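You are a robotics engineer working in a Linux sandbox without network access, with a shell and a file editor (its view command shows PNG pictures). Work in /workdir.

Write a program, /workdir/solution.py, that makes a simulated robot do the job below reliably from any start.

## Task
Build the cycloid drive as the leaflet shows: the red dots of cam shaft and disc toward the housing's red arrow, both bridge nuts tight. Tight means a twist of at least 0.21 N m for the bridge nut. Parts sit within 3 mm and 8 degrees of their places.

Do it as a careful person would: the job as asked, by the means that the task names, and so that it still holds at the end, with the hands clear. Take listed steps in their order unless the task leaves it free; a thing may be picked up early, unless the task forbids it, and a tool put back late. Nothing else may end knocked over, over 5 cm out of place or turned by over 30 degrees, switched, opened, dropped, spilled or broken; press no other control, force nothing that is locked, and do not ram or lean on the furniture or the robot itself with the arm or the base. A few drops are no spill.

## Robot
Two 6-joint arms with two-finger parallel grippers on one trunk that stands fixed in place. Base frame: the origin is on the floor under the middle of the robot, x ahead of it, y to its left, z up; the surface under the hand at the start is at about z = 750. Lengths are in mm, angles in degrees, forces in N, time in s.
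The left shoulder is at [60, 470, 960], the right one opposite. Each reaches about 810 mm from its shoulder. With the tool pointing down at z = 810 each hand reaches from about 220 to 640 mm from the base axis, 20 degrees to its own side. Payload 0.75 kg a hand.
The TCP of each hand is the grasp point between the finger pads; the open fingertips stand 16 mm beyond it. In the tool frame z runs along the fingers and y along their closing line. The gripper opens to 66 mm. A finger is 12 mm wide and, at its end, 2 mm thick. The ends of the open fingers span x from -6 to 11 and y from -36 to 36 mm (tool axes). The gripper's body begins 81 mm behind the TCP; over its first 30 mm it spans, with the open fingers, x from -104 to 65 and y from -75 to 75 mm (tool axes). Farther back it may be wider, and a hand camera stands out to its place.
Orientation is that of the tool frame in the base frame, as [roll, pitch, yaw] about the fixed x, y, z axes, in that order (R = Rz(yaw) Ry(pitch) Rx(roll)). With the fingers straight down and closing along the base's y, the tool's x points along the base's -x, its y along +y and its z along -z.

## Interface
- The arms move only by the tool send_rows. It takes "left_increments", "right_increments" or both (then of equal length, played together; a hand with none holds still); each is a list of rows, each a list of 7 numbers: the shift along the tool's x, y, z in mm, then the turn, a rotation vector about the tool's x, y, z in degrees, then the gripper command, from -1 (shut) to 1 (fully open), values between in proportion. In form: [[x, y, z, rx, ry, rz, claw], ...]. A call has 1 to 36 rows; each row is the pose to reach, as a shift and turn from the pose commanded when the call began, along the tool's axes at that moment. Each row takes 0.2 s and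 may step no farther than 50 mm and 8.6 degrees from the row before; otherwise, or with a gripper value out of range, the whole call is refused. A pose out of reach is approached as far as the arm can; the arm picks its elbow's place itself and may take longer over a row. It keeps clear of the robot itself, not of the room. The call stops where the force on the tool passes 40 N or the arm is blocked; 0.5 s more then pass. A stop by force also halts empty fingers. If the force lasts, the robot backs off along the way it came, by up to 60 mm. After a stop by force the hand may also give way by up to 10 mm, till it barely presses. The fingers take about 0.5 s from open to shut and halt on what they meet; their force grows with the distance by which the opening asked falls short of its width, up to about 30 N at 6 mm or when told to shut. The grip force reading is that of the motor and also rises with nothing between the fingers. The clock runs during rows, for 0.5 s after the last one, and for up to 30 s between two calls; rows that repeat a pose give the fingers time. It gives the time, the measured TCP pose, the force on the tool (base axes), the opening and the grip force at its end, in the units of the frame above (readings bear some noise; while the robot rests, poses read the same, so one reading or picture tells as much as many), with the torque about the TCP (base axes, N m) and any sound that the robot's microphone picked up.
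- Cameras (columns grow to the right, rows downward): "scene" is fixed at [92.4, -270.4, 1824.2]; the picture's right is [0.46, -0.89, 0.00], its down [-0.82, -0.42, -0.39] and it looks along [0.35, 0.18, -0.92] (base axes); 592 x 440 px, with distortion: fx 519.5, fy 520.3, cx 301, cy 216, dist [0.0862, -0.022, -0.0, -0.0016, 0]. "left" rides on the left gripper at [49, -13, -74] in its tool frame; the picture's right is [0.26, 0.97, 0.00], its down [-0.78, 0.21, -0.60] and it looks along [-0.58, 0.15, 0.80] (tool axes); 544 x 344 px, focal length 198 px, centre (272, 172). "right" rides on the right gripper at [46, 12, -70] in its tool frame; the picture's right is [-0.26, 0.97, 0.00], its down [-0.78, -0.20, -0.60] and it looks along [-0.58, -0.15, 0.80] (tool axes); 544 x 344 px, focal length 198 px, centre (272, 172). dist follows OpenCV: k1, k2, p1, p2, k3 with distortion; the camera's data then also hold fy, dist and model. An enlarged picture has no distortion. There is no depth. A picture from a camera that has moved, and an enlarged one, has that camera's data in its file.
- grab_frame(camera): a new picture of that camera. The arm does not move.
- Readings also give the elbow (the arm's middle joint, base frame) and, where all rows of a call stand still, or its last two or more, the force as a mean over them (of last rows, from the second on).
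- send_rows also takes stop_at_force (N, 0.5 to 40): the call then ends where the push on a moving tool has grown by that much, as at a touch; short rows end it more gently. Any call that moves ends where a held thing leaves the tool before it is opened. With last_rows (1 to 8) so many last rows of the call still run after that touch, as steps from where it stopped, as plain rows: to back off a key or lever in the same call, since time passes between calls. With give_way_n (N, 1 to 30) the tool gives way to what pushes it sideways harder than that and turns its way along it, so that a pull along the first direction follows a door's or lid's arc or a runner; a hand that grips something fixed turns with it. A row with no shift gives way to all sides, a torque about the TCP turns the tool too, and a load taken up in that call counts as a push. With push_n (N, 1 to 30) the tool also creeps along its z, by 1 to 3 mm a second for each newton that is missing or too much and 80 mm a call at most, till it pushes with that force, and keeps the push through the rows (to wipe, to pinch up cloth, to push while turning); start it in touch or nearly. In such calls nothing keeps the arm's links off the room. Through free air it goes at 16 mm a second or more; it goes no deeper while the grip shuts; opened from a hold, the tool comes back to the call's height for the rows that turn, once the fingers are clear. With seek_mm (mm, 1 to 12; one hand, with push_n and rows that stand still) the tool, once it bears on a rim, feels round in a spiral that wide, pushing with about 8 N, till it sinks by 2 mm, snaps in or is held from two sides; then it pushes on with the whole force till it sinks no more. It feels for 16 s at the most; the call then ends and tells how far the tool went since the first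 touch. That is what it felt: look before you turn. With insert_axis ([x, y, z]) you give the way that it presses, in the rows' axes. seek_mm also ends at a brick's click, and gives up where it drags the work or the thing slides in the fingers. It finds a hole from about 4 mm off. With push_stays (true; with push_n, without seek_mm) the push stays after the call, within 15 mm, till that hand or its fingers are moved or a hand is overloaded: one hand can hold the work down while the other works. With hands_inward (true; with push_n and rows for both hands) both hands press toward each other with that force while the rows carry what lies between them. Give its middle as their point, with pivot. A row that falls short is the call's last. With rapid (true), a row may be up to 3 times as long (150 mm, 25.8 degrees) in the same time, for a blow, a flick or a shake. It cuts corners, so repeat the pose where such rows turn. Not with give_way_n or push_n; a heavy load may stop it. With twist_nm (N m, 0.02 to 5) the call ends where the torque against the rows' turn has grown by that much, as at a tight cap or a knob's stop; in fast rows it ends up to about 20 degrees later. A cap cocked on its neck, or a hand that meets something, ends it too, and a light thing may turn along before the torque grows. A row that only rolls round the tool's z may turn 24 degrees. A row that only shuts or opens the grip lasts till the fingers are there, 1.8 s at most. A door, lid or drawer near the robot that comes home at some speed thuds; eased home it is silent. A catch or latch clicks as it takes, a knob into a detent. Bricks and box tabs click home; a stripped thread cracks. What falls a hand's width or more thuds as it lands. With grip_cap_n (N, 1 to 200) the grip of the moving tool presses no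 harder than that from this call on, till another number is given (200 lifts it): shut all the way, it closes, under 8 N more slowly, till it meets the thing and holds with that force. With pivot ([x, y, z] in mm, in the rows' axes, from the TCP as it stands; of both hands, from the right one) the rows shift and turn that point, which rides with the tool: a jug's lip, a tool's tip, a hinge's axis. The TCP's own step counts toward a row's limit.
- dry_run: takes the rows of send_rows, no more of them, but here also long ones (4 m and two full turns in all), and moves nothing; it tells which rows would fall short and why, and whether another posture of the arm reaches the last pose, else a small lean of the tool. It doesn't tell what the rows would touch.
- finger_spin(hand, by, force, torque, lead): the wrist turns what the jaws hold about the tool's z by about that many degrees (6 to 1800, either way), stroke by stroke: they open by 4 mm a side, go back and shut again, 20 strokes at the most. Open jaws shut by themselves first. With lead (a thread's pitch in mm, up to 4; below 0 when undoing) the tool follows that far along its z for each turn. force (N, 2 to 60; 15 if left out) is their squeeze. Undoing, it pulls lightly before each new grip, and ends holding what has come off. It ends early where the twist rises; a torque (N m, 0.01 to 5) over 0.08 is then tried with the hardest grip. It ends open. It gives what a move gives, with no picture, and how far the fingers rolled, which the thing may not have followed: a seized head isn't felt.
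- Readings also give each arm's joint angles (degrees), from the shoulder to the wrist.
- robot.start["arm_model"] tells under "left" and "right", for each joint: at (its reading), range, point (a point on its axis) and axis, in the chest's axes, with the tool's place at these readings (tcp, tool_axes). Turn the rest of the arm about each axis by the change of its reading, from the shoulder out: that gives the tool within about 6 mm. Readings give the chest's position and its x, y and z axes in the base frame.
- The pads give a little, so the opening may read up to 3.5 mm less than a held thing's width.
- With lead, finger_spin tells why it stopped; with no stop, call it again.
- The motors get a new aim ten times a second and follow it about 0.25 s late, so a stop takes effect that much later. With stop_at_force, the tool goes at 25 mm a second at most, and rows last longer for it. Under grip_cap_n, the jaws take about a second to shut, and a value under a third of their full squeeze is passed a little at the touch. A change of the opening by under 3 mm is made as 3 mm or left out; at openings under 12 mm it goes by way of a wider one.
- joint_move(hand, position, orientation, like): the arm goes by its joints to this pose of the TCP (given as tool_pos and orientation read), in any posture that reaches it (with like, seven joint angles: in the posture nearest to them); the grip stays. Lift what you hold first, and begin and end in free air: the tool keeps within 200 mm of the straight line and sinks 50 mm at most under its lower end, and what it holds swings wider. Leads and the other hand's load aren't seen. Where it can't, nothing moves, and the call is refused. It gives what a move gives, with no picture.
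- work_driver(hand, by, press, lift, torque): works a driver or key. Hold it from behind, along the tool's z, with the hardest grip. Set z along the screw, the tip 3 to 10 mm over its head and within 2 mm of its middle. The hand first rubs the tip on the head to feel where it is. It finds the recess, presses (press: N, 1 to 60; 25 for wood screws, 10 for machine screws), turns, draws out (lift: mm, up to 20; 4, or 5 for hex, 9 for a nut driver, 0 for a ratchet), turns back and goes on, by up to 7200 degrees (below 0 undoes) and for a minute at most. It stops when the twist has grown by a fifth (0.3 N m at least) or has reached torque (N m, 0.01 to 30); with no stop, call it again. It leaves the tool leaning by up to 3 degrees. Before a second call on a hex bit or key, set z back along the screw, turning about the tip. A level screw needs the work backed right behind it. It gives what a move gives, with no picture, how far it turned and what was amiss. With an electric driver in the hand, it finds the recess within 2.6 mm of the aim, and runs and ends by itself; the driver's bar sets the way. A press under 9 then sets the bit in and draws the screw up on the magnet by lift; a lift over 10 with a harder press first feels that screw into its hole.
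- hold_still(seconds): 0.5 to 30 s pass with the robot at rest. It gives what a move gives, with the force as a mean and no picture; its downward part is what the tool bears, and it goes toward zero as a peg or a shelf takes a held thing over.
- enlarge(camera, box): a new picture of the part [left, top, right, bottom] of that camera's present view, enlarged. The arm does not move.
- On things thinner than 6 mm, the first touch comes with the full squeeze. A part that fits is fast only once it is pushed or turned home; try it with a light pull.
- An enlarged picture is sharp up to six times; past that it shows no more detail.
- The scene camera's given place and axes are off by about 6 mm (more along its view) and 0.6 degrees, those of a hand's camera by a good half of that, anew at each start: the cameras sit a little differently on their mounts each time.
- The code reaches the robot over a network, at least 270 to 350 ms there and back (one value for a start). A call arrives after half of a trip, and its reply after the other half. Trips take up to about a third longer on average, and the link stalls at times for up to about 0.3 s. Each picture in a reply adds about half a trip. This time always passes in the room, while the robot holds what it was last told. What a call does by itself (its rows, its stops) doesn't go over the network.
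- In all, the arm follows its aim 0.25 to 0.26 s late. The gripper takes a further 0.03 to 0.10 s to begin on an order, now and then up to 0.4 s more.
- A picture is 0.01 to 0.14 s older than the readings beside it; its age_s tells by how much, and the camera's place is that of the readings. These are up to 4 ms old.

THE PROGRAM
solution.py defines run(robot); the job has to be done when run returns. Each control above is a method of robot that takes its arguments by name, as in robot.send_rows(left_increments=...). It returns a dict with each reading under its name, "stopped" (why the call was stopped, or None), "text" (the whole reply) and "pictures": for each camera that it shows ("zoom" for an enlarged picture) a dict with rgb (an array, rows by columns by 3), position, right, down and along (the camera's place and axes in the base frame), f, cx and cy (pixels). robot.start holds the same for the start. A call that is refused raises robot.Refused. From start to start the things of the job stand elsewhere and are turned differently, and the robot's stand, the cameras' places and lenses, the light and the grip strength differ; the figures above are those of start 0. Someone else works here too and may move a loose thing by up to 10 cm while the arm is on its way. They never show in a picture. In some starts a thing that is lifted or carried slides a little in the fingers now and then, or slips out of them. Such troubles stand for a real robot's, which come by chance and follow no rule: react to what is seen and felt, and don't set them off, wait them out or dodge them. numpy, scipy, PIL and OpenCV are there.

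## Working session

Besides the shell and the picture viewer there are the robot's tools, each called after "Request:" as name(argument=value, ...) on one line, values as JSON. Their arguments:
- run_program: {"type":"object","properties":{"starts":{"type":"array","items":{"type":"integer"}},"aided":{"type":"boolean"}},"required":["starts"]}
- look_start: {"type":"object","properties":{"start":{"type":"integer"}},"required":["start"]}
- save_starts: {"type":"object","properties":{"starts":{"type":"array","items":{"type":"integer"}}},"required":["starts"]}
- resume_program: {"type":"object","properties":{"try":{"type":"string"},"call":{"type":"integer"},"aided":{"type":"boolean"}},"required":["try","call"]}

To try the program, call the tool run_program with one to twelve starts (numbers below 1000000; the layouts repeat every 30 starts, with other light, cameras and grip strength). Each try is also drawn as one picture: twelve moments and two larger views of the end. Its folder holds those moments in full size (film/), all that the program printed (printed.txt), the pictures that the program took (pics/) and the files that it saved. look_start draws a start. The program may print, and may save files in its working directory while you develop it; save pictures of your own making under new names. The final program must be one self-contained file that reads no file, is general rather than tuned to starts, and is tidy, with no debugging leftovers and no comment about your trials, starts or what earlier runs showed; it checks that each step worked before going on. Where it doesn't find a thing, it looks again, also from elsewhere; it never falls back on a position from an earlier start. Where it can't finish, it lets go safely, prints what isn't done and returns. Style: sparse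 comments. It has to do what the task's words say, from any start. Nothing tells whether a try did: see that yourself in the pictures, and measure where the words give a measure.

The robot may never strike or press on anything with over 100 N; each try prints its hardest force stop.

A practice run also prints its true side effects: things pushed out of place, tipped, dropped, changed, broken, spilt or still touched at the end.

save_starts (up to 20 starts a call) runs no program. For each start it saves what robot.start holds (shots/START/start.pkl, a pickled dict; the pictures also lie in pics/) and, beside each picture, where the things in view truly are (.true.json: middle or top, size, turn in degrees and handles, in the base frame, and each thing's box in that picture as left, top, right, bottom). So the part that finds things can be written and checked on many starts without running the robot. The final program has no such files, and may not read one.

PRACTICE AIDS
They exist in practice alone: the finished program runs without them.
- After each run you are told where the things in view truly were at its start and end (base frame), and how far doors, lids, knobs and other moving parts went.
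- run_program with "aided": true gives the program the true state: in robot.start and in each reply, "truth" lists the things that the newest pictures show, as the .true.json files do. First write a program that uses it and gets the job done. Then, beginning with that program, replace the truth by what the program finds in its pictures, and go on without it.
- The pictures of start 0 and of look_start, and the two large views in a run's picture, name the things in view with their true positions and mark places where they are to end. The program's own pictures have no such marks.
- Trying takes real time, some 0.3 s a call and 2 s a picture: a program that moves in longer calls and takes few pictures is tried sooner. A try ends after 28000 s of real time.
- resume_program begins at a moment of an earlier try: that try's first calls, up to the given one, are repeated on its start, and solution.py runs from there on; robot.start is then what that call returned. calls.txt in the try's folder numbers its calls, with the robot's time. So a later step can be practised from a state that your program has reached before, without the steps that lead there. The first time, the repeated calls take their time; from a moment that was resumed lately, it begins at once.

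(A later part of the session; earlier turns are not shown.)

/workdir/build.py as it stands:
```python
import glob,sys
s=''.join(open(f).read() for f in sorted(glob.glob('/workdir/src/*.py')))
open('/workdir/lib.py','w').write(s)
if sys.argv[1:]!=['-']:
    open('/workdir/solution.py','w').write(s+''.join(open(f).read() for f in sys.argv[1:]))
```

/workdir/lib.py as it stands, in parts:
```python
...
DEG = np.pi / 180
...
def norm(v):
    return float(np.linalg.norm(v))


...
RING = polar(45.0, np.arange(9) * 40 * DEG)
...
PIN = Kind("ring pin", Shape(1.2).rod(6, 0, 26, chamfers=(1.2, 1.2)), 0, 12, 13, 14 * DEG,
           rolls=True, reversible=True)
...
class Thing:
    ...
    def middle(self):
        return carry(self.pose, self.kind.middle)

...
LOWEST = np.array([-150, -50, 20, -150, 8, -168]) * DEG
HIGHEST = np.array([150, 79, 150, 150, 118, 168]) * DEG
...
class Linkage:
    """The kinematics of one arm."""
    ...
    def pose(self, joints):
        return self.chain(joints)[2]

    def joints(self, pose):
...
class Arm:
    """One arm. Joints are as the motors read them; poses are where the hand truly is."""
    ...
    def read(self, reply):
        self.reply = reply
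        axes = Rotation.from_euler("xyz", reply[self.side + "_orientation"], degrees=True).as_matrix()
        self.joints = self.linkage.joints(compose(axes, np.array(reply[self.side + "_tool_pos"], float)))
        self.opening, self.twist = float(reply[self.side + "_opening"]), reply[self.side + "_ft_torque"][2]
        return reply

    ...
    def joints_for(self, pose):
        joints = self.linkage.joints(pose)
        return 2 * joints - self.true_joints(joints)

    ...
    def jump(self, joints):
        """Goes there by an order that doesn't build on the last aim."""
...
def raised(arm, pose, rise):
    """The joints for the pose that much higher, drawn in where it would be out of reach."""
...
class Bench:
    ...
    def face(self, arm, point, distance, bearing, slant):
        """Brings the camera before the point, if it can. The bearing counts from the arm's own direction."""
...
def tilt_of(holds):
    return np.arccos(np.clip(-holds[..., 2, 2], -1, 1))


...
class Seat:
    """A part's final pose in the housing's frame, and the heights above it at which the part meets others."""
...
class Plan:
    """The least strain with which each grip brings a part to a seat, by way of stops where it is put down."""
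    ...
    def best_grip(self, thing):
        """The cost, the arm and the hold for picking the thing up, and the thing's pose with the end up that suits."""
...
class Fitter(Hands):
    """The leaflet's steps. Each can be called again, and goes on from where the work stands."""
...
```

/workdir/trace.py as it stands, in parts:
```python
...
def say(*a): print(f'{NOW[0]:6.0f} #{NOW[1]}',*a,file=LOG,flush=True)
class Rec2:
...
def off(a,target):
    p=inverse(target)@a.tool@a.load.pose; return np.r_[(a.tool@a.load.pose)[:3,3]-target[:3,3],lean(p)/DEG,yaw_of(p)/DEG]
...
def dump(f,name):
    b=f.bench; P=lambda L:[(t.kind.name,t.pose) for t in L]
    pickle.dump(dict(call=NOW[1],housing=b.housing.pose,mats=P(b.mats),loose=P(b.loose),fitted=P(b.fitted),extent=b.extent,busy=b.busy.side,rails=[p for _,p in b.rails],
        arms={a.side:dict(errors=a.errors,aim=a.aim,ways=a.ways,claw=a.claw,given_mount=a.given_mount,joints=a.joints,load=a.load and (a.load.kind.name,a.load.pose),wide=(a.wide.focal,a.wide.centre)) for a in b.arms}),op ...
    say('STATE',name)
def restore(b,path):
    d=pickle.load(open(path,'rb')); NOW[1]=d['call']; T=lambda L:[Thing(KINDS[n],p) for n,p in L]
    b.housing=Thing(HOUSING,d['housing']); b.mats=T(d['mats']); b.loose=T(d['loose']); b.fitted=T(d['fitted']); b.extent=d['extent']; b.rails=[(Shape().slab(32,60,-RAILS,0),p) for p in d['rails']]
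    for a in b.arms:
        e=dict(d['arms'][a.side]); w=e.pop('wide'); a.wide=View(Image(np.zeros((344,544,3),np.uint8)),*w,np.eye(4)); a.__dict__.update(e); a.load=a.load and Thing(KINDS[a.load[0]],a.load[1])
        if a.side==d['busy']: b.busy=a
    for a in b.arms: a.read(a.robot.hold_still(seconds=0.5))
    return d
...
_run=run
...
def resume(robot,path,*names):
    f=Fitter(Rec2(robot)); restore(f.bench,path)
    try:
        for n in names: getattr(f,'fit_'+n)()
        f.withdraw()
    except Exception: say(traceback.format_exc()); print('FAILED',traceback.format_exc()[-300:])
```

View /workdir/runs/024_start3/film.png

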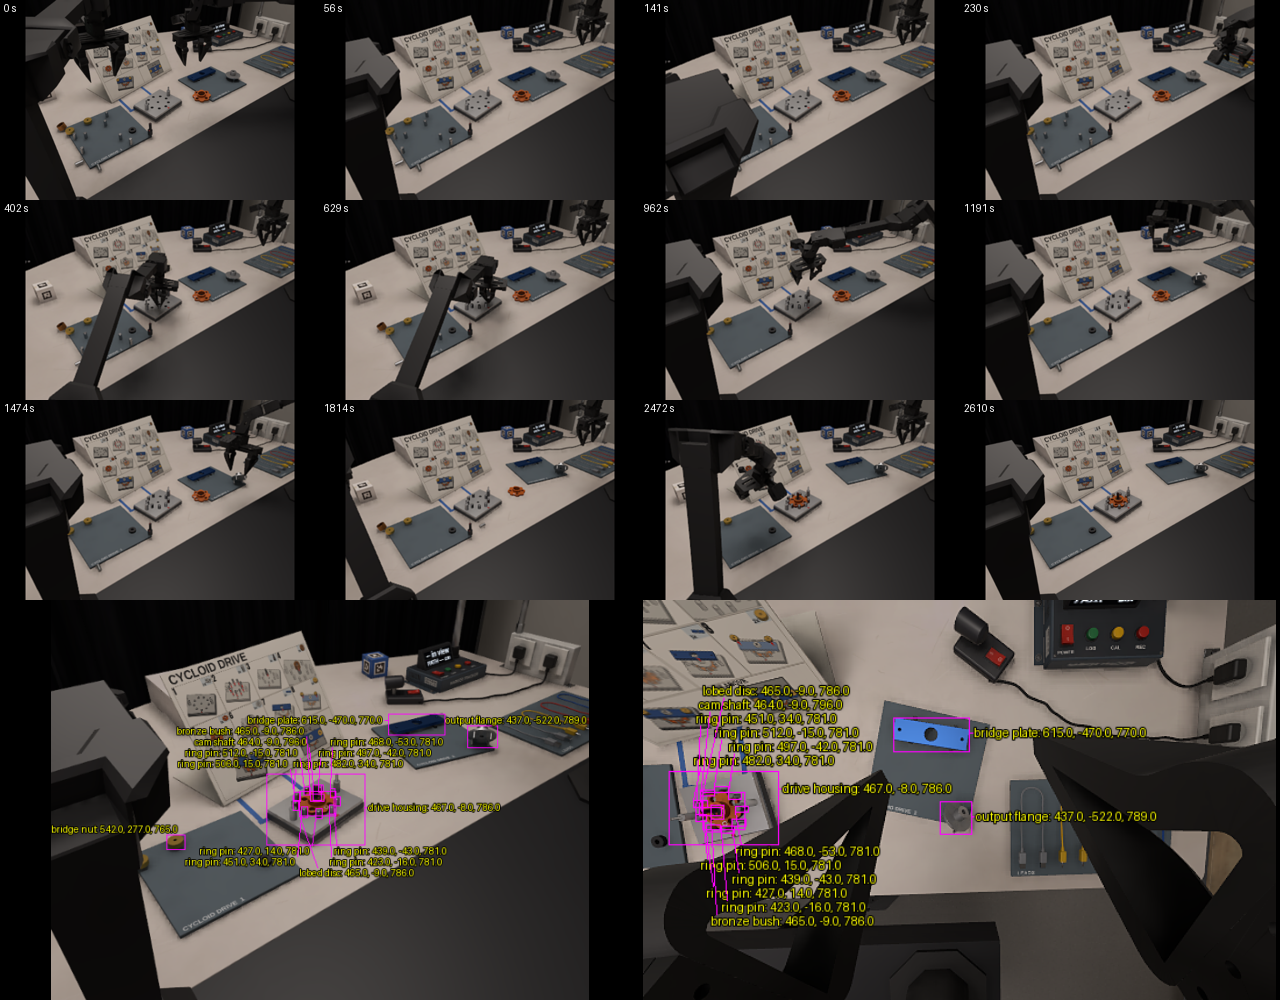

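```bash
cd /workdir && sed -n 208,224p runs/024_start3/trace.txt | cut -c1-150; python3 - <<'EOF'
p='trace.py'; s=open(p).read()
s=s.replace("KINDS={","""_pl=Arm.play
def play(a,rows):
    was=a.joints; r=_pl(a,rows); rep=np.array(a.reply[a.side+'_joint angles'])
    if sys._getframe(1).f_code.co_name=='send' and (np.abs(a.aim-a.joints).max()>5*DEG or abs(rep[5]-a.joints[4]/DEG)>1):
        say('ASTRAY',a.side,len(rows),'from',(was/DEG).round(),'aim',(a.aim/DEG).round(),'is',(a.joints/DEG).round(),'rep',rep,[l[:200] for l in a.reply['text'].split('\\n') if not l.startswith(('left_','right_','chest','time'))])
    return r
Arm.play=play
KINDS={""",1)
open(p,'w').write(s)
EOF
cat > t7.py <<'EOF'
def run(robot): resume(robot,'/workdir/runs/024_start2/state_f203.pkl','pins')
EOF
python3 build.py trace.py t7.py
```

```text
   746 #376   steer [ 1.57 -1.65  3.76] F[-9.  9.  2.] op10.5
   747 #377   steer [-0.39  0.53  2.26] F[-6.  6.  1.] op10.5
   749 #378   steer [ 0.14 -0.51  3.82] F[ 3. -3.  1.] op10.5
   750 #379   steer [-0.05  0.33 -2.93] F[-5.  5.  2.] op10.5
   756 #380   wiggle F[-4.  4.  1.] op10.5
   756 #380   enter True 8 [-0.18 -0.48  1.22  0.04 -0.43]
   758 #381   press True [ 0.21 -0.16  0.88  0.07  0.38] F[-1.  1.  2.] op10.5
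   758 #381   insert True F[-1.  1.  2.] op10.5
   761 #384   see measure ring pin k51 sc 0.88 sh 0.74 d [-0.02  0.24 -0.22 -0.11  0.06 -0.01]
   761 #384   measure True ring pin yaw -149.6 
   761 #384 STATE f384
   927 #491   sweep 53 views
   947 #496   study ring pin k52 n2 sc 0.42 [332.16 307.86 769.73] lean 82.8 d [-3.95  4.1   5.8   5.47  0.01  0.12]
   971 #505   collect ring pin []
  1155 #622   sweep 57 views
  1168 #625 STOPPED send_rows stopped in row 12 (right hand): the force on the tool passed its limit at 40 N (the readings are from after the stop); t
  1172 #627   collect raised Stopped('stopped in row 12 (right hand): the force on the tool passed its limit at 40 N (the readings are from after the 
```

Request:
resume_program(try="024_start2", call=203, aided=true)

```text
start 2: the program ran to its end; ended at 411 s after 9 calls; force stops 0; side effects: cd pin7 is still touched; picture: runs/025_start2/film.png
truly, at the start (base frame, mm): drive housing middle [388.0, -171.0, 786.0], turned 52.0 degrees; ring pin middle [339.0, 229.0, 771.0], turned -16.0 degrees; ring pin middle [269.0, 173.0, 756.0], turned -151.0 degrees; ring pin middle [323.0, 127.0, 771.0], turned -90.0 degrees; ring pin middle [390.0, 274.0, 763.0], turned 89.0 degrees; ring pin middle [452.0, 183.0, 771.0], turned -122.0 degrees; ring pin middle [402.0, 174.0, 771.0], turned 102.0 degrees; ring pin middle [283.0, 232.0, 771.0], turned -135.0 degrees; ring pin middle [488.0, 191.0, 771.0], turned -1.0 degrees; ring pin middle [386.0, 132.0, 771.0], turned 70.0 degrees; cam shaft middle [502.0, 301.0, 759.0], turned -3.0 degrees; bronze bush middle [526.0, 14.0, 764.0], turned -154.0 degrees; lobed disc middle [312.0, -361.0, 768.0], turned 60.0 degrees; output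 flange middle [362.0, -512.0, 779.0], turned 28.0 degrees; bridge plate middle [472.0, -423.0, 770.0], turned -89.0 degrees; bridge nut middle [459.0, 241.0, 765.0], turned 82.0 degrees
truly, at the end (base frame, mm): drive housing middle [388.0, -171.0, 786.0], turned 52.0 degrees; ring pin middle [339.0, 229.0, 771.0], turned -16.0 degrees; ring pin middle [269.0, 173.0, 756.0], turned -151.0 degrees; ring pin middle [398.0, -215.0, 781.0], turned -113.0 degrees; ring pin middle [390.0, 274.0, 763.0], turned 89.0 degrees; ring pin middle [452.0, 183.0, 771.0], turned -122.0 degrees; ring pin middle [402.0, 174.0, 771.0], turned 102.0 degrees; ring pin middle [283.0, 232.0, 771.0], turned -135.0 degrees; ring pin middle [489.0, 191.0, 772.0], turned -8.0 degrees; ring pin middle [386.0, 132.0, 771.0], turned 70.0 degrees; cam shaft middle [502.0, 301.0, 759.0], turned -3.0 degrees; bronze bush middle [526.0, 14.0, 764.0], turned -154.0 degrees; lobed disc middle [312.0, -361.0, 768.0], turned 60.0 degrees; output flange middle [362.0, -512.0, 779.0], turned 28.0 degrees; bridge plate middle [472.0, -423.0, 770.0], turned -89.0 degrees; bridge nut middle [459.0, 241.0, 765.0], turned 82.0 degrees
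FAILED _stop(arm)
                 ~~~~~~~~~~~~~~^^^^^
  File "solution.py", line 2080, in g
    try: r=f(*a,**k)
           ~^^^^^^^^
  File "solution.py", line 1609, in best_stop
    raise Unfinished(f"the {self.kind.name} can't be put anywhere")
<run_path>.Unfinished: the ring pin can't be put anywhere
```

```bash
cd /workdir && head -8 runs/025_start2/trace.txt | cut -c1-400; cat > off.py <<'EOF'
"""offline: restore a state with a fake robot"""
import os,sys
os.makedirs('/tmp/off',exist_ok=True); os.chdir('/tmp/off')
exec(open('/workdir/lib.py').read()); exec(open('/workdir/trace.py').read())
class Fake:
    class Refused(Exception): pass
    def __init__(s): s.start=pickle.load(open('/workdir/shots/0/start.pkl','rb'))
    def hold_still(s,**k): return s.start
def load(path):
    f=Fitter(Fake()); d=restore(f.bench,'/workdir/runs/'+path)
    for a in f.bench.arms: a.joints=d['arms'][a.side]['joints']
    return f,f.bench
EOF
python3 - <<'EOF'
exec(open('/workdir/off.py').read())
f,b=load('024_start2/state_f203.pkl')
seats=[Seat(h-8*Z,0,(8,)) for h in RING]
seats=[s for s in seats if all(norm(p.pose[:2,3]-s.pose[:2,3])>5 for p in b.fitted)]
th=[t for t in b.loose if t.kind is PIN]
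plan=Plan(b,th[0],seats,False)
for t in th:
    c,a,h,p=plan.best_grip(t); print(t.middle.round(),round(c,1),a.side,(a.joints_for(p@h)/DEG).round(),round(tilt_of(h)/DEG), (raised(a,p@h,34)/DEG).round())
print([a.errors[:6]/DEG for a in b.arms])
EOF
```

```text
   393 #205 STATE f205
   401 #207 ASTRAY left 16 from [ -5.  -5. 110.   0.  76.   3.] aim [-38.  39.  93.  30.  23. -47.] is [-44.  39.  92.  30.  24. -46.] rep [ 43.9  28.2   0.  103.6 -29.8  23.9  46.4] ["left joints allow a turn about the tool's z of: [220.0, -130.0]"]
   401 #208   see grip ring pin k0 sc 0.88 sh 0.88 d [ 0.12 -0.96  0.26 -0.13 -0.01 -0.  ]
   404 #209 ASTRAY left 8 from [-44.  39.  92.  30.  24. -46.] aim [-37.  41.  93.  33.  21. -50.] is [-44.  42.  93.  33.  22. -50.] rep [ 43.6  30.5   0.  103.8 -32.5  21.7  49.6] ["left joints allow a turn about the tool's z of: [220.0, -120.0]"]
   408 #210 ASTRAY left 18 from [-44.  42.  93.  33.  22. -50.] aim [-37.  45.  93.  65.  30. -79.] is [-44.  46.  93.  64.  31. -78.] rep [ 43.6  34.4   0.  104.  -63.8  30.6  77.9] ["left joints allow a turn about the tool's z of: [250.0, -90.0]"]
   408 #210   steer [ 1.63 -0.87  1.57] F[-2.  2.  3.] op28.1
   410 #211 ASTRAY left 3 from [-44.  46.  93.  64.  31. -78.] aim [-37.  46.  93.  68.  30. -82.] is [-44.  46.  93.  67.  30. -81.] rep [ 43.6  35.2   0.  104.  -66.5  30.1  80.8] ["left joints allow a turn about the tool's z of: [250.0, -90.0]"]
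   410 #211   steer [ 0.12 -0.02  1.2 ] F[-3.  2.  3.] op28.1
[458. 185. 771.] 6.9 left [-41.  41.  99.  47.  19. -67.] 30 [-41.  36.  99.  37.  22. -57.]
[396. 276. 763.] 7.0 left [-21.  52.  79. -17.  76. 153.] 30 [-21.  48.  79. -17.  80. 152.]
[493. 193. 771.] 6.8 left [-37.  44.  93.  38.  19. -55.] 30 [-37.  39.  93.  30.  23. -47.]
[344. 230. 771.] 6.9 left [-42.  54.  74.   2.  83.   3.] 30 [-42.  50.  74.   2.  87.   4.]
[289. 232. 771.] 6.9 left [-46.  48.  87.  -0.  77.  -0.] 30 [-46.  43.  87.  -0.  81.  -0.]
[392. 133. 771.] 6.9 left [-41.  69.  42. -12.  98. 157.] 30 [-41.  66.  41. -12. 101. 156.]
[408. 176. 771.] 6.9 left [-42.  70.  42.   2. 100.   4.] 30 [-42.  66.  41.   2. 103.   4.]
[array([ 0.47,  0.03, -0.39, -0.29, -1.34, -0.43]), array([ 0.51,  0.45, -0.68, -0.79, -2.09, -3.27])]
```

```bash
cd /workdir && python3 - <<'EOF'
import pickle,glob,numpy as np
np.set_printoptions(precision=1,suppress=True,linewidth=200)
for r in sorted(glob.glob('runs/024_*')):
    S=sorted((pickle.load(open(f,'rb')) for f in glob.glob(r+'/state_*.pkl')),key=lambda d:d['call'])
    last={}
    for d in S:
        for s,a in d['arms'].items():
            e=np.degrees(a['aim']-a['joints'])
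            if np.abs(e).max()>2.0 and np.abs(e-last.get(s,0)).max()>1.5: print(r[-7:],d['call'],s,'busy' if d['busy']==s else 'idle',e,np.degrees(a['joints']).round()); last[s]=e
EOF
python3 -c "
import pickle
s=pickle.load(open('/workdir/shots/0/start.pkl','rb'))
for j in s['arm_model']['left']['joints'] if 'joints' in s['arm_model']['left'] else s['arm_model']['left']: print(j)
"
```

```text
_start0 226 left busy [ 0.1 -3.2  0.7 -0.2 -0.6  0. ] [-58.  72.  24.   1.  63.  -2.]
_start1 156 left busy [-0.6 -1.7  2.5 -0.4 -1.9 -0.6] [-38.  57.  43. -10.  80.  81.]
_start1 175 left busy [-0.8 -2.3  0.5  0.1 -1.2 -1.5] [-59.  55.  54.  -1.  76.  -2.]
_start1 486 left idle [-0.3 -3.2  2.9 -0.2 -0.8 -1.2] [  3.  -3. 108.   0.  77.   2.]
_start1 486 right busy [-0.1 -2.6  0.4  0.5 -0.2 -0.2] [ 43.  71.  38.  47.  50. -76.]
start10 172 left busy [-0.1 -2.5 -0.5 -0.2 -0.2  0. ] [-63.  66.  34.  -2.  72.  -2.]
start10 332 left busy [ 0.1 -3.2  1.1 -0.1 -1.1  0.2] [-62.  69.  28.   6.  68. 146.]
start10 355 left busy [ 0.  -2.5 -0.4  0.1 -0.2 -0. ] [-65.  66.  38.  11.  42. 155.]
start11 202 left busy [-0.1 -2.6 -0.6 -0.   0.2  0. ] [-63.  68.  30.   5.  84.  43.]
_start2 183 left idle [ 6.5 -1.6  0.6  0.  -0.1 -0.2] [ -5.  -5. 110.   0.  76.   3.]
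_start2 183 right busy [ 0.2 -2.2 -0.1 -0.2 -0.4  0.4] [47. 53. 53. -5. 68. 40.]
_start3 203 left busy [-0.1 -2.6 -0.4 -0.  -0.2  0.2] [-51.  68.  28.  -2.  81.  -4.]
_start3 885 right idle [ -0.5 -82.4 107.9  -5.6 -25.3  46.3] [ -2.  76.   3.   4. 101. -54.]
_start3 889 right busy [ 62.   -5.3  15.3  61.2 -32.2 -33.6] [-10.  60.  60.   6.  61. -66.]
_start3 1044 right busy [ 0.4 -2.3  0.5  0.  -0.   0.2] [ 32.  61.  58.  -7. 105. -16.]
_start3 1115 left busy [ 0.1 -1.4 -2.7  0.1  0.8  0.1] [-50.  66.  27.   1.  72. -18.]
_start4 181 left busy [-0.  -2.3 -0.9 -0.1 -0.1  0. ] [-52.  67.  30.  -1.  81.  -0.]
_start4 458 right busy [-0.1 -2.7 -0.1  0.  -0.1  0.1] [  57.   63.   39.   -4.   76. -102.]
_start5 187 left busy [-0.1 -2.  -0.9  0.1  0.1 -0.1] [-58.  55.  54.   2.  71.   2.]
_start6 155 left busy [-0.1 -2.5 -0.8  0.   0.  -0.3] [-52.  67.  33.  -3.  58.   1.]
_start6 273 right busy [ 0.1 -2.5  0.1  0.2  0.   0.1] [   5.   64.   48.   20.   97. -147.]
_start6 291 right busy [ 0.1 -2.  -1.4 -0.   0.5  0. ] [39. 59. 47. -1. 73.  5.]
_start7 204 left busy [-0.1 -2.1 -1.7 -0.1  0.8 -0. ] [-63.  73.  20.  -4.  73.   6.]
_start7 222 left busy [-0.1 -2.7  0.  -0.1 -0.5 -0.2] [-58.  68.  32. -12.  61.  29.]
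_start9 182 left busy [-0.1 -2.4 -0.9 -0.2  0.1  0.4] [-53.  69.  29.   2.  76.   6.]
_start9 204 right busy [-0.2 -2.2 -0.7  0.1 -0.  -0.4] [43. 53. 58.  2. 62. -1.]
at
range
point
axis
slides
tcp
tool_axes
```

```bash
cd /workdir && ls runs/024_start2/state*; grep -v "steer\| see " runs/024_start2/trace.txt | sed -n 12,22p | cut -c1-150; sed -n 165,184p runs/024_start2/calls.txt | tr '\n' ';'; n=$(ls runs/024_start2/state_f*.pkl | sort -V | head -1); echo $n; echo "def run(robot): resume(robot,'/workdir/$n','pins')" > t7.py; python3 build.py trace.py t7.py
```

```text
runs/024_start2/state_f183.pkl
runs/024_start2/state_f203.pkl
   334 #173   study ring pin k2 n2 sc 0.36 [ 294.79 -402.45  763.43] lean 93.3 d [-2.27  5.88  5.83  1.47  0.08  1.28]
   343 #178   study ring pin k4 n2 sc 0.38 [291.88 194.94 772.76] lean 91.4 d [ 2.52 -0.41  7.52 -0.37 -0.   -0.01]
   358 #183   study ring pin k6 n2 sc 0.29 [471.92 -78.6  748.66] lean 94.1 d [-0.14  6.61 -3.75 -0.98  0.01  0.47]
   358 #183   collect ring pin [(458, 185, 771, 0, 0.74), (396, 276, 763, 0, 0.74), (493, 193, 771, 0, 0.73), (328, 127, 771, 0, 0.73), (344, 230, 771
   358 #183 STATE f183
   370 #190   grip right ring pin [328. 127. 771.] lean 0 tilt 21 [-1.52 -1.68  0.62 -0.45  0.55 -0.05] F[2. 8. 4.] op10.5
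   370 #190   best_stop right seat [ 404. -214.  768.] 0
   375 #192   inspect True [ 4.56  0.07 14.78] [-0.37 -0.01 -0.93]
   385 #199   enter True 8 [0.07 0.17 4.03 0.32 0.11]
   387 #200   press True [ 1.12  0.59 -0.14  0.22 -0.05] F[-3. -2. 12.] op10.5
   387 #200   insert True F[-3. -2. 12.] op10.5
165 305.2 s send_rows;166 305.4 s enlarge;167 311.0 s send_rows;168 311.2 s enlarge;169 324.7 s send_rows;170 328.7 s send_rows;171 329.0 s enlarge;172 333.5 s send_rows;173 333.8 s enlarge;174 336.0 s send_rows;175 338.8 s send_rows;176 339.1 s enlarge;177 343.4 s send_rows;178 343.7 s enlarge;179 348.6 s send_rows;180 353.1 s send_rows;181 353.4 s enlarge;182 358.0 s send_rows;183 358.2 s enlarge;184 362.3 s send_rows;runs/024_start2/state_f183.pkl
```

```bash
cd /workdir && cat > t7.py <<'EOF'
def run(robot):
    R=Rec2(robot); f=Fitter(R); b=f.bench; restore(b,'/workdir/runs/024_start2/state_f183.pkl')
    for a in b.arms: a.jump(a.joints)
    rng=np.random.default_rng(0); LOGS=[]
    _s=Arm.send
    def send(a,path):
        for first in range(0,len(path),36):
            part=path[first:first+36]; t0=NOW[0]; a0=a.aim; _s(a,part); dt=NOW[0]-t0-0.2*len(part)
            bad=np.abs(a.aim-a.joints).max()>5*DEG
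            LOGS.append((a.side,a0,np.array(part),a.joints,dt,a.reply['text'],a.reply[a.side+'_joint angles']))
            if dt>2.0 or bad: say('SLOW',len(LOGS)-1,a.side,round(dt,1),len(part),(a0/DEG).round(),(a.aim/DEG).round(),bad)
            if bad: a.jump(np.clip(a.joints,LOWEST,HIGHEST)); raise Slipped
    Arm.send=send
    for k in range(170):
        side=(k//8)%2; arm=b.arms[side]
        p=np.array([rng.uniform(220,640),rng.uniform(-20,560)*arm.sign,760])
        try: b.face(arm,p,rng.choice([170,260]),rng.choice([0,30,50,-50,60,-60,100,-100,130]),rng.choice([20,25,30]))
        except (Slipped,Stopped) as e: say('exc',repr(e))
    pickle.dump(LOGS,open('logs.pkl','wb'))
EOF
python3 build.py trace.py t7.py
```

```text
(no output)
```

Request:
resume_program(try="024_start2", call=183, aided=true)

```text
start 2: the program ran to its end; ended at 1040 s after 197 calls; force stops 0; side effects: none; picture: runs/026_start2/film.png
truly, at the start (base frame, mm): drive housing middle [388.0, -171.0, 786.0], turned 52.0 degrees; ring pin middle [339.0, 229.0, 771.0], turned -16.0 degrees; ring pin middle [269.0, 173.0, 756.0], turned -151.0 degrees; ring pin middle [323.0, 127.0, 771.0], turned -90.0 degrees; ring pin middle [390.0, 274.0, 763.0], turned 89.0 degrees; ring pin middle [452.0, 183.0, 771.0], turned -122.0 degrees; ring pin middle [402.0, 174.0, 771.0], turned 102.0 degrees; ring pin middle [283.0, 232.0, 771.0], turned -135.0 degrees; ring pin middle [488.0, 191.0, 771.0], turned -1.0 degrees; ring pin middle [386.0, 132.0, 771.0], turned 70.0 degrees; cam shaft middle [502.0, 301.0, 759.0], turned -3.0 degrees; bronze bush middle [526.0, 14.0, 764.0], turned -154.0 degrees; lobed disc middle [312.0, -361.0, 768.0], turned 60.0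 degrees; output flange middle [362.0, -512.0, 779.0], turned 28.0 degrees; bridge plate middle [472.0, -423.0, 770.0], turned -89.0 degrees; bridge nut middle [459.0, 241.0, 765.0], turned 82.0 degrees
truly, at the end (base frame, mm): drive housing middle [388.0, -171.0, 786.0], turned 52.0 degrees; ring pin middle [339.0, 229.0, 771.0], turned -16.0 degrees; ring pin middle [269.0, 173.0, 756.0], turned -151.0 degrees; ring pin middle [323.0, 127.0, 771.0], turned -90.0 degrees; ring pin middle [390.0, 274.0, 763.0], turned 89.0 degrees; ring pin middle [452.0, 183.0, 771.0], turned -122.0 degrees; ring pin middle [402.0, 174.0, 771.0], turned 102.0 degrees; ring pin middle [283.0, 232.0, 771.0], turned -135.0 degrees; ring pin middle [488.0, 191.0, 771.0], turned -1.0 degrees; ring pin middle [386.0, 132.0, 771.0], turned 70.0 degrees; cam shaft middle [502.0, 301.0, 759.0], turned -3.0 degrees; bronze bush middle [526.0, 14.0, 764.0], turned -154.0 degrees; lobed disc middle [312.0, -361.0, 768.0], turned 60.0 degrees; output flange middle [362.0, -512.0, 779.0], turned 28.0 degrees; bridge plate middle [472.0, -423.0, 770.0], turned -89.0 degrees; bridge nut middle [459.0, 241.0, 765.0], turned 82.0 degrees
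```

```bash
cd /workdir; cut -c1-420 runs/026_start2/trace.txt | head -40
```

```text
(no output)
```

```bash
cd /workdir && cat > t7.py <<'EOF'
def run(robot):
    LOGS=[]
    _s=Arm.send
    def send(a,path):
        for first in range(0,len(path),36):
            part=path[first:first+36]; t0=NOW[0]; a0=a.aim; _s(a,part); dt=NOW[0]-t0-0.2*len(part)
            bad=np.abs(a.aim-a.joints).max()>5*DEG
            LOGS.append((a.side,a0,np.array(part),a.joints,dt,a.reply['text'],a.reply[a.side+'_joint angles'],[o for o in (a.reply.get('left_joint angles'),a.reply.get('right_joint angles'))]))
            if bad: pickle.dump(LOGS[-6:],open('logs.pkl','wb')); raise SystemExit
    Arm.send=send
    _f=Fitter.fit_shaft
    def stop(s): raise SystemExit
    Fitter.fit_shaft=stop
    try: _run(Rec2(robot))
    except SystemExit: pass
EOF
python3 build.py trace.py t7.py
```

```text
(no output)
```

Request:
run_program(starts=[2,3], aided=true)

```text
start 2: the program ran to its end; ended at 330 s after 170 calls; force stops 0; side effects: none; picture: runs/027_start2/film.png
truly, at the start (base frame, mm): drive housing middle [388.0, -171.0, 786.0], turned 52.0 degrees; ring pin middle [339.0, 229.0, 771.0], turned -16.0 degrees; ring pin middle [269.0, 173.0, 756.0], turned -151.0 degrees; ring pin middle [323.0, 127.0, 771.0], turned -90.0 degrees; ring pin middle [390.0, 274.0, 763.0], turned 89.0 degrees; ring pin middle [452.0, 183.0, 771.0], turned -122.0 degrees; ring pin middle [402.0, 174.0, 771.0], turned 102.0 degrees; ring pin middle [283.0, 232.0, 771.0], turned -135.0 degrees; ring pin middle [488.0, 191.0, 771.0], turned -1.0 degrees; ring pin middle [386.0, 132.0, 771.0], turned 70.0 degrees; cam shaft middle [502.0, 301.0, 759.0], turned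 -3.0 degrees; bronze bush middle [526.0, 14.0, 764.0], turned -154.0 degrees; lobed disc middle [312.0, -361.0, 768.0], turned 60.0 degrees; output flange middle [362.0, -512.0, 779.0], turned 28.0 degrees; bridge plate middle [472.0, -423.0, 770.0], turned -89.0 degrees; bridge nut middle [459.0, 241.0, 765.0], turned 82.0 degrees
truly, at the end (base frame, mm): drive housing middle [388.0, -171.0, 786.0], turned 52.0 degrees; ring pin middle [339.0, 229.0, 771.0], turned -16.0 degrees; ring pin middle [269.0, 173.0, 756.0], turned -151.0 degrees; ring pin middle [323.0, 127.0, 771.0], turned -90.0 degrees; ring pin middle [390.0, 274.0, 763.0], turned 89.0 degrees; ring pin middle [452.0, 183.0, 771.0], turned -122.0 degrees; ring pin middle [402.0, 174.0, 771.0], turned 102.0 degrees; ring pin middle [283.0, 232.0, 771.0], turned -135.0 degrees; ring pin middle [488.0, 191.0, 771.0], turned -1.0 degrees; ring pin middle [386.0, 132.0, 771.0], turned 70.0 degrees; cam shaft middle [502.0, 301.0, 759.0], turned -3.0 degrees; bronze bush middle [526.0, 14.0, 764.0], turned -154.0 degrees; lobed disc middle [312.0, -361.0, 768.0], turned 60.0 degrees; output flange middle [362.0, -512.0, 779.0], turned 28.0 degrees; bridge plate middle [472.0, -423.0, 770.0], turned -89.0 degrees; bridge nut middle [459.0, 241.0, 765.0], turned 82.0 degrees

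start 3: the program ran to its end; ended at 1300 s after 686 calls; force stops 0; side effects: none; picture: runs/027_start3/film.png
truly, at the start (base frame, mm): drive housing middle [467.0, -8.0, 786.0], turned -79.0 degrees; ring pin middle [485.0, 230.0, 771.0], turned -41.0 degrees; ring pin middle [315.0, 337.0, 756.0], turned -97.0 degrees; ring pin middle [373.0, 378.0, 756.0], turned -3.0 degrees; ring pin middle [383.0, 221.0, 771.0], turned 119.0 degrees; ring pin middle [404.0, 352.0, 771.0], turned 176.0 degrees; ring pin middle [466.0, 316.0, 771.0], turned -7.0 degrees; ring pin middle [486.0, 347.0, 771.0], turned 169.0 degrees; ring pin middle [340.0, 204.0, 771.0], turned -98.0 degrees; ring pin middle [530.0, 202.0, 771.0], turned 63.0 degrees; cam shaft middle [335.0, 125.0, 786.0], turned -153.0 degrees; bronze bush middle [576.0, 366.0, 764.0], turned -94.0 degrees; lobed disc middle [402.0, -207.0, 766.0], turned 160.0 degrees; output flange middle [421.0, -442.0, 779.0], turned -59.0 degrees; bridge plate middle [536.0, -341.0, 770.0], turned -90.0 degrees; bridge nut middle [542.0, 277.0, 765.0], turned 83.0 degrees
truly, at the end (base frame, mm): drive housing middle [467.0, -8.0, 786.0], turned -79.0 degrees; ring pin middle [451.0, 34.0, 781.0], turned -90.0 degrees; ring pin middle [497.0, -42.0, 781.0], turned -68.0 degrees; ring pin middle [468.0, -53.0, 781.0], turned 83.0 degrees; ring pin middle [512.0, -16.0, 781.0], turned 85.0 degrees; ring pin middle [506.0, 15.0, 781.0], turned 141.0 degrees; ring pin middle [438.0, -43.0, 781.0], turned -40.0 degrees; ring pin middle [423.0, -17.0, 781.0], turned 136.0 degrees; ring pin middle [482.0, 34.0, 781.0], turned -102.0 degrees; ring pin middle [428.0, 14.0, 781.0], turned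 45.0 degrees; cam shaft middle [335.0, 125.0, 786.0], turned -153.0 degrees; bronze bush middle [576.0, 366.0, 764.0], turned -94.0 degrees; lobed disc middle [402.0, -207.0, 766.0], turned 160.0 degrees; output flange middle [421.0, -442.0, 779.0], turned -59.0 degrees; bridge plate middle [536.0, -341.0, 770.0], turned -90.0 degrees; bridge nut middle [542.0, 277.0, 765.0], turned 83.0 degrees
```

```bash
cd /workdir && python3 - <<'EOF'
exec(open('/workdir/off.py').read())
L=pickle.load(open('/workdir/runs/027_start2/logs.pkl','rb'))
side,a0,part,j,dt,text,rep,both=L[-1]
print(side,dt,(a0/DEG).round(1),len(part)); lk=Linkage((60,470,960))
for q in part: print((q/DEG).round(1), lk.pose(q)[:3,3].round())
print(text[:900])
EOF
```

```text
right 0.7000000000000339 [ 69.9 -20.7 135.4  -8.5  61.2  58.7] 16
[ 69.7 -21.4 135.7  -8.3  61.6  58.5] [145. 627. 924.]
[ 64.7 -21.9 135.9  -7.   62.6  45.8] [153. 617. 924.]
[ 59.8 -22.3 136.1  -5.7  63.6  33.1] [160. 606. 923.]
[ 54.8 -22.8 136.3  -4.3  64.6  20.4] [165. 595. 923.]
[ 49.8 -23.2 136.5  -3.   65.7   7.7] [170. 585. 923.]
[ 44.9 -23.6 136.8  -1.7  66.7  -5. ] [173. 575. 923.]
[ 39.9 -24.1 137.   -0.4  67.7 -17.7] [175. 565. 923.]
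[ 35.  -24.5 137.2   0.9  68.8 -30.4] [177. 555. 923.]
[ 30.  -24.9 137.4   2.2  69.8 -43.1] [178. 546. 923.]
[ 25.  -25.4 137.6   3.5  70.8 -55.8] [178. 538. 924.]
[ 20.1 -25.8 137.9   4.8  71.8 -68.5] [178. 530. 924.]
[ 15.1 -26.3 138.1   6.2  72.9 -81.2] [178. 523. 925.]
[ 10.2 -26.7 138.3   7.5  73.9 -93.9] [177. 516. 926.]
[   5.2  -27.1  138.5    8.8   74.9 -106.6] [176. 510. 926.]
[   0.2  -27.6  138.7   10.1   76.  -119.4] [174. 504. 927.]
[   0.2  -27.6  138.7   10.1   76.  -119.4] [174. 504. 927.]
time_s: 330.1
left_tool_pos: [313.7, 479.1, 986.6]
left_orientation: [179.5, -1.3, 179.3]
left_ft_force: [1.8, 0.3, 0.2]
left_ft_torque: [-0.02, -0.06, 0.03]
left_opening: 65.9
left_grasp_force: 0.1
left_joint angles: [-1.6, -17.0, 0.0, 122.1, -0.6, 76.3, -2.2]
left_elbow: [29.0, 469.0, 1264.1]
right_tool_pos: [177.5, -415.8, 922.5]
right_orientation: [174.3, 4.1, -87.8]
right_ft_force: [4.0, 1.6, -0.3]
right_ft_torque: [-0.04, -0.22, 0.02]
right_opening: 65.9
right_grasp_force: 0.3
right_joint angles: [16.5, -37.1, 0.0, 149.6, 5.6, 72.2, -77.9]
right_elbow: [-67.7, -507.7, 1235.0]
right hand out of reach, approached as far as the arm can: row 13 (row 13: the arm would meet the robot's body; short by 8.0 mm and 10.0 degrees)
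right joints allow a turn about the tool's z of: [130.0, 0.0]
chest position: [-0.1, 0.0, 960.1]
chest axes: [[1.0, 0.0, 0.0], [0.0, 1.0, 0.0], [0.0, 0.0, 1.0]]
```

```bash
cd /workdir && for s in 10 11 4 6 9 5; do echo == $s; grep "STOPPED\|SOUND\|raised\|False\|None\|twist \|take_off\|mesh\|follow_h\|search" runs/024_start$s/trace.txt | grep -v "stroke False" | cut -c1-140 | head -34; done
```

```text
== 10
   411 #201   inspect False [-1.9   0.35 19.78] [-0.19  0.01 -0.98]
   411 #201   insert False F[ 2. -2.  2.] op10.4
   451 #225   measure False ring pin yaw -150.0 
   542 #268   search_near ring pin [352.14 -58.08 780.71]
   736 #357   grip left ring pin [207. 258. 756.] lean 90 tilt 52 None F[-0. -0.  3.] op27.7
   813 #385   search_near ring pin [207.31 257.99 756.  ]
   825 #389   install raised Unfinished('no grip suits a ring pin')
== 11
   490 #238   enter False 8 [ 1.32 -2.82  7.94  0.37 -0.34]
   616 #302   enter False 8 [ 1.31 -2.48  7.97  0.5  -0.55]
  1127 #580   search ring pin
  1382 #693   twist 7
  1688 #844   enter False 9.050000000000004 [ 0.96  0.16  7.2   0.2  -0.43]
  1995 #998   twist 3 0.18 0.8 F[ 0. -2. -1.] op28.6
  1996 #999   twist 1 0.23 0.7 F[-3. -5. -3.] op28.6
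  1997 #1000   twist 1 0.26 1.5 F[-4. -5.  1.] op28.6
  1998 #1001   twist 1 0.37 1.7 F[-3. -5.  1.] op28.6
  2000 #1002   twist 1 0.45 2.7 F[-6. -8. -2.] op28.6
  2008 #1008   see follow_housing housing k126 sc 0.73 sh 0.39 d [-0.54  0.07 -0.05  0.03  0.21  1.77]
  2008 #1008   see follow_housing housing k127 sc 0.83 sh 0.38 d [ 2.73 -0.26 -0.41  0.03  0.05 -2.04]
  2008 #1008   see follow_housing housing k128 sc 0.39 sh 0.40 d [0. 0. 0. 0. 0. 0.]
  2008 #1008   see follow_housing housing k129 sc 0.47 sh 0.46 d [-1.06 -2.42 -0.18 -0.03 -0.09 -5.47]
  2008 #1008   see follow_housing housing k130 sc 0.27 sh 0.36 d [0. 0. 0. 0. 0. 0.]
  2008 #1008   see follow_housing housing k131 sc 0.30 sh 0.40 d [0. 0. 0. 0. 0. 0.]
  2008 #1008   follow_housing [333.78 -79.36 750.  ] 175.9078178836424
  2297 #1154   twist 3 0.28 1.5 F[-1. -2. -3.] op29.2
  2298 #1155   twist 1 0.4 2.2 F[ 2.  2. -0.] op29.2
  2299 #1156   twist 1 0.48 2.8 F[ 2.  3. -0.] op29.2
  2319 #1168   twist 1 0.39 2.4 F[5. 5. 1.] op29.6
  2320 #1169   twist 1 0.43 2.2 F[ 4.  6. -2.] op29.9
== 4
   840 #430   enter False 19.2 [ 2.33  3.08 19.73  0.59 -0.45]
   857 #438   enter False 19.2 [ 2.45  2.55 19.87  0.4  -0.36]
   874 #446   enter False 19.2 [ 1.93  2.86 19.8   0.45 -0.88]
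  1074 #544   enter False 9.050000000000004 [ 2.43 -4.01  8.94  0.4  -0.5 ]
  1076 #545   start_thread False 42 [ 2.06 -3.88 15.38  0.6  -0.39] F[ 0. -4. -5.] op29.1
  1092 #554   enter False 9.050000000000004 [ 2.14 -2.87  8.74  0.76 -0.29]
  1094 #555   start_thread False 42 [ 1.97 -2.84 14.59  0.95 -0.28] F[ 2. -4. -5.] op29.1
  1526 #773   twist 1 0.29 1.0 F[-10. -16.   0.] op29.1
  1536 #777   twist 1 0.31 1.6 F[16. 17. -3.] op29.4
  1537 #778   twist 1 0.5 2.6 F[16. 16. -3.] op29.4
  1539 #779   twist 1 0.53 2.9 F[14. 15. -4.] op29.7
  1797 #911   twist 1 0.26 1.8 F[-3. -8. -0.] op29.1
  1798 #912   twist 1 0.4 2.6 F[-5. -9.  1.] op29.1
  1800 #913   twist 1 0.46 2.8 F[ -4. -11.   0.] op29.1
  1817 #925   twist 1 0.2 1.4 F[12. 12.  1.] op29.7
  1818 #926   twist 1 0.32 1.9 F[12. 12. -1.] op29.1
  1820 #927   twist 1 0.59 3.1 F[10. 10.  1.] op29.4
  1821 #928   twist 1 0.42 2.5 F[6. 5. 1.] op29.7
== 6
   307 #157   grip left ring pin [376. 323. 763.] lean 0 tilt 21 None F[ 1. -1.  3.] op27.7
   337 #177   search_near ring pin [376.06 323.11 763.  ]
   377 #195   enter False 8 [ 3.89 -3.25  8.46  0.92  0.06]
   442 #227   enter False 8 [ 5.27 -2.39  8.01  1.32  0.46]
   629 #316   inspect False [ 3.13 -0.04 21.67] [ 0.02  0.02 -1.  ]
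   629 #316   insert False F[1. 0. 1.] op10.6
   802 #398   enter False 8 [ 1.97  3.73  7.37  0.59 -0.66]
   821 #408   enter False 8 [ 1.7   3.94  8.37  0.44 -0.34]
   893 #442   best_stop raised Unfinished("the ring pin can't be put anywhere")
   893 #442   install raised Unfinished("the ring pin can't be put anywhere")
== 9
   358 #174   inspect False [ 0.53  0.73 21.71] [-0.11  0.01 -0.99]
   493 #238   enter False 8 [ 4.56  2.2   8.24  0.65 -0.07]
   724 #347   best_stop raised Unfinished("the ring pin can't be put anywhere")
   724 #347   install raised Unfinished("the ring pin can't be put anywhere")
== 5
   447 #216   inspect False [-0.04  1.32 20.94] [-0.06  0.07 -1.  ]
   447 #216   insert False F[-4.  4.  2.] op10.7
   451 #218   inspect False [ 2.19  0.3  16.3 ] [ 0.01  0.01 -1.  ]
   451 #218   insert False F[-2.  4.  0.] op10.7
   581 #282   inspect False [-7.35 -3.15 39.75] [ 0.07 -0.12 -0.99]
   581 #282   insert False F[-4.  7.  1.] op10.6
   585 #284   inspect raised Slipped()
   585 #284   insert raised Slipped()
   588 #286   inspect False [ 4.85 -0.9  19.06] [ 0.34 -0.13 -0.93]
   588 #286   insert False F[ 6. -9.  2.] op10.6
   649 #315   enter False 8 [ 1.79 -5.54  7.86  0.84  0.33]
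  1222 #631   search raised Unfinished('a ring pin was not found')
  1222 #631   install raised Unfinished('a ring pin was not found')
```

```bash
cd /workdir && sed -n '/#201   see/,/#225   measure/p' runs/024_start10/trace.txt | grep -v steer | cut -c1-140; sed -n '/#280 /,/#301   measure/p' runs/024_start5/trace.txt | grep -v steer | cut -c1-140; cat montage.py
```

```text
   411 #201   see inspect ring pin k17 sc 0.62 sh 0.40 d [-2.26  0.3   4.44  0.21  5.57 -0.05]
   411 #201   inspect False [-1.9   0.35 19.78] [-0.19  0.01 -0.98]
   411 #201   insert False F[ 2. -2.  2.] op10.4
   411 #201   best_stop left seat [353. -59. 768.] 0
   415 #203   see inspect ring pin k18 sc 0.63 sh 0.42 d [-0.18  0.12  0.4  -0.04  0.38  0.01]
   415 #203   inspect True [-2.17  0.47 20.2 ] [-0.2   0.01 -0.98]
   415 #204   see sight_housing housing k19 sc 0.87 sh 0.44 d [-0.42  0.55 -0.08  0.01  0.09 -0.01]
   433 #212   wiggle F[-2.  2.  2.] op10.4
   433 #212   enter True 8 [ 0.46 -1.    2.21  0.18 -0.34]
   435 #213   press True [ 0.84 -1.61 -1.79  0.32 -0.01] F[ 3. -3.  2.] op10.4
   435 #213   insert True F[ 3. -3.  2.] op10.4
   439 #216   see measure ring pin k20 sc 0.47 sh 0.68 d [ 0.33  0.23 -4.57  2.28  1.36  0.2 ]
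   442 #218   see sight_housing housing k21 sc 0.90 sh 0.68 d [ 0.31  0.07 -0.13 -0.03  0.03  0.01]
   442 #219   see measure ring pin k22 sc 0.86 sh 0.79 d [ -0.91   0.04   3.75 -10.16   0.22   5.2 ]
   445 #221   see sight_housing housing k23 sc 0.84 sh 0.61 d [ 0.09 -0.6   0.12 -0.12  0.01 -0.02]
   445 #222   see measure ring pin k24 sc 0.83 sh 0.78 d [  0.69  -0.37   2.87 -10.89  -2.64   3.88]
   451 #224   see sight_housing housing k25 sc 0.89 sh 0.53 d [-0.45  0.08  0.03 -0.03 -0.1   0.09]
   451 #225   see measure ring pin k26 sc 0.70 sh 0.76 d [-1.26  0.91  1.82 -6.77  0.59  3.82]
   451 #225   measure False ring pin yaw -150.0 
   575 #280   grip left ring pin [540. 423. 763.] lean 0 tilt 7 [-0.58 -0.11  1.67 -0.41  0.14 -0.13] F[2. 0. 1.] op10.6
   575 #280   best_stop left seat [362. -32. 768.] 0
   581 #282   see inspect ring pin k33 sc 0.47 sh 0.47 d [0. 0. 0. 0. 0. 0.]
   581 #282   see inspect ring pin k34 sc 0.52 sh 0.33 d [-13.52  -1.49  26.17  -7.58 -11.33  -7.83]
   581 #282   inspect False [-7.35 -3.15 39.75] [ 0.07 -0.12 -0.99]
   581 #282   insert False F[-4.  7.  1.] op10.6
   581 #282   best_stop left seat [362. -32. 768.] 0
   585 #284   see inspect ring pin k35 sc 0.10 sh 0.18 d [0. 0. 0. 0. 0. 0.]
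   585 #284   see inspect ring pin k36 sc 0.46 sh 0.47 d [0. 0. 0. 0. 0. 0.]
   585 #284   see inspect ring pin k37 sc 0.45 sh 0.55 d [0. 0. 0. 0. 0. 0.]
   585 #284   inspect raised Slipped()
   585 #284   insert raised Slipped()
   585 #284   best_stop left seat [362. -32. 768.] 0
   588 #286   see inspect ring pin k38 sc 0.33 sh 0.16 d [0. 0. 0. 0. 0. 0.]
   588 #286   see inspect ring pin k39 sc 0.66 sh 0.87 d [  8.66   2.34 -21.44  -0.38 -16.14  -0.16]
   588 #286   inspect False [ 4.85 -0.9  19.06] [ 0.34 -0.13 -0.93]
   588 #286   insert False F[ 6. -9.  2.] op10.6
   588 #286   best_stop left seat [420. -24. 768.] 0
   593 #288   see inspect ring pin k40 sc 0.69 sh 0.85 d [ 0.52  0.46 -1.94 -1.36 -0.91 -0.88]
   593 #288   inspect True [ 5.53 -0.79 17.23] [ 0.35 -0.16 -0.92]
   593 #289   see sight_housing housing k41 sc 0.79 sh 0.51 d [-0.12 -0.57  0.25  0.21 -0.25  0.05]
   611 #297   wiggle F[ 5. -4.  1.] op10.6
   611 #297   enter True 8 [-0.19  0.35  0.81  0.64  0.01]
   613 #298   press True [0.31 0.16 0.08 0.02 0.23] F[ 5. -2.  8.] op10.6
   613 #298   insert True F[ 5. -2.  8.] op10.6
   617 #301   see measure ring pin k42 sc 0.52 sh 0.74 d [-0.5  -0.33 -1.57  0.13 -0.21 -0.06]
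   617 #301   measure True ring pin yaw -59.8 
import sys, numpy as np
from PIL import Image, ImageDraw
def montage(files, cols, out, scale=1.0, labels=None):
    ims=[Image.open(f).convert('RGB') if isinstance(f,str) else Image.fromarray(f) for f in files]
    ims=[i.resize((int(i.width*scale),int(i.height*scale)),Image.LANCZOS) if scale!=1 else i for i in ims]
    w=max(i.width for i in ims);h=max(i.height for i in ims)
    rows=(len(ims)+cols-1)//cols
    M=Image.new('RGB',(w*cols,h*rows))
    d=ImageDraw.Draw(M)
    for k,i in enumerate(ims):
        M.paste(i,((k%cols)*w,(k//cols)*h))
        d.text(((k%cols)*w+3,(k//cols)*h+3),str(labels[k] if labels else k),fill=(255,255,0))
    M.save(out)
if __name__=='__main__':
    montage(sys.argv[4:],int(sys.argv[2]),sys.argv[1],float(sys.argv[3]),[f.split('/')[-1] for f in sys.argv[4:]])
```

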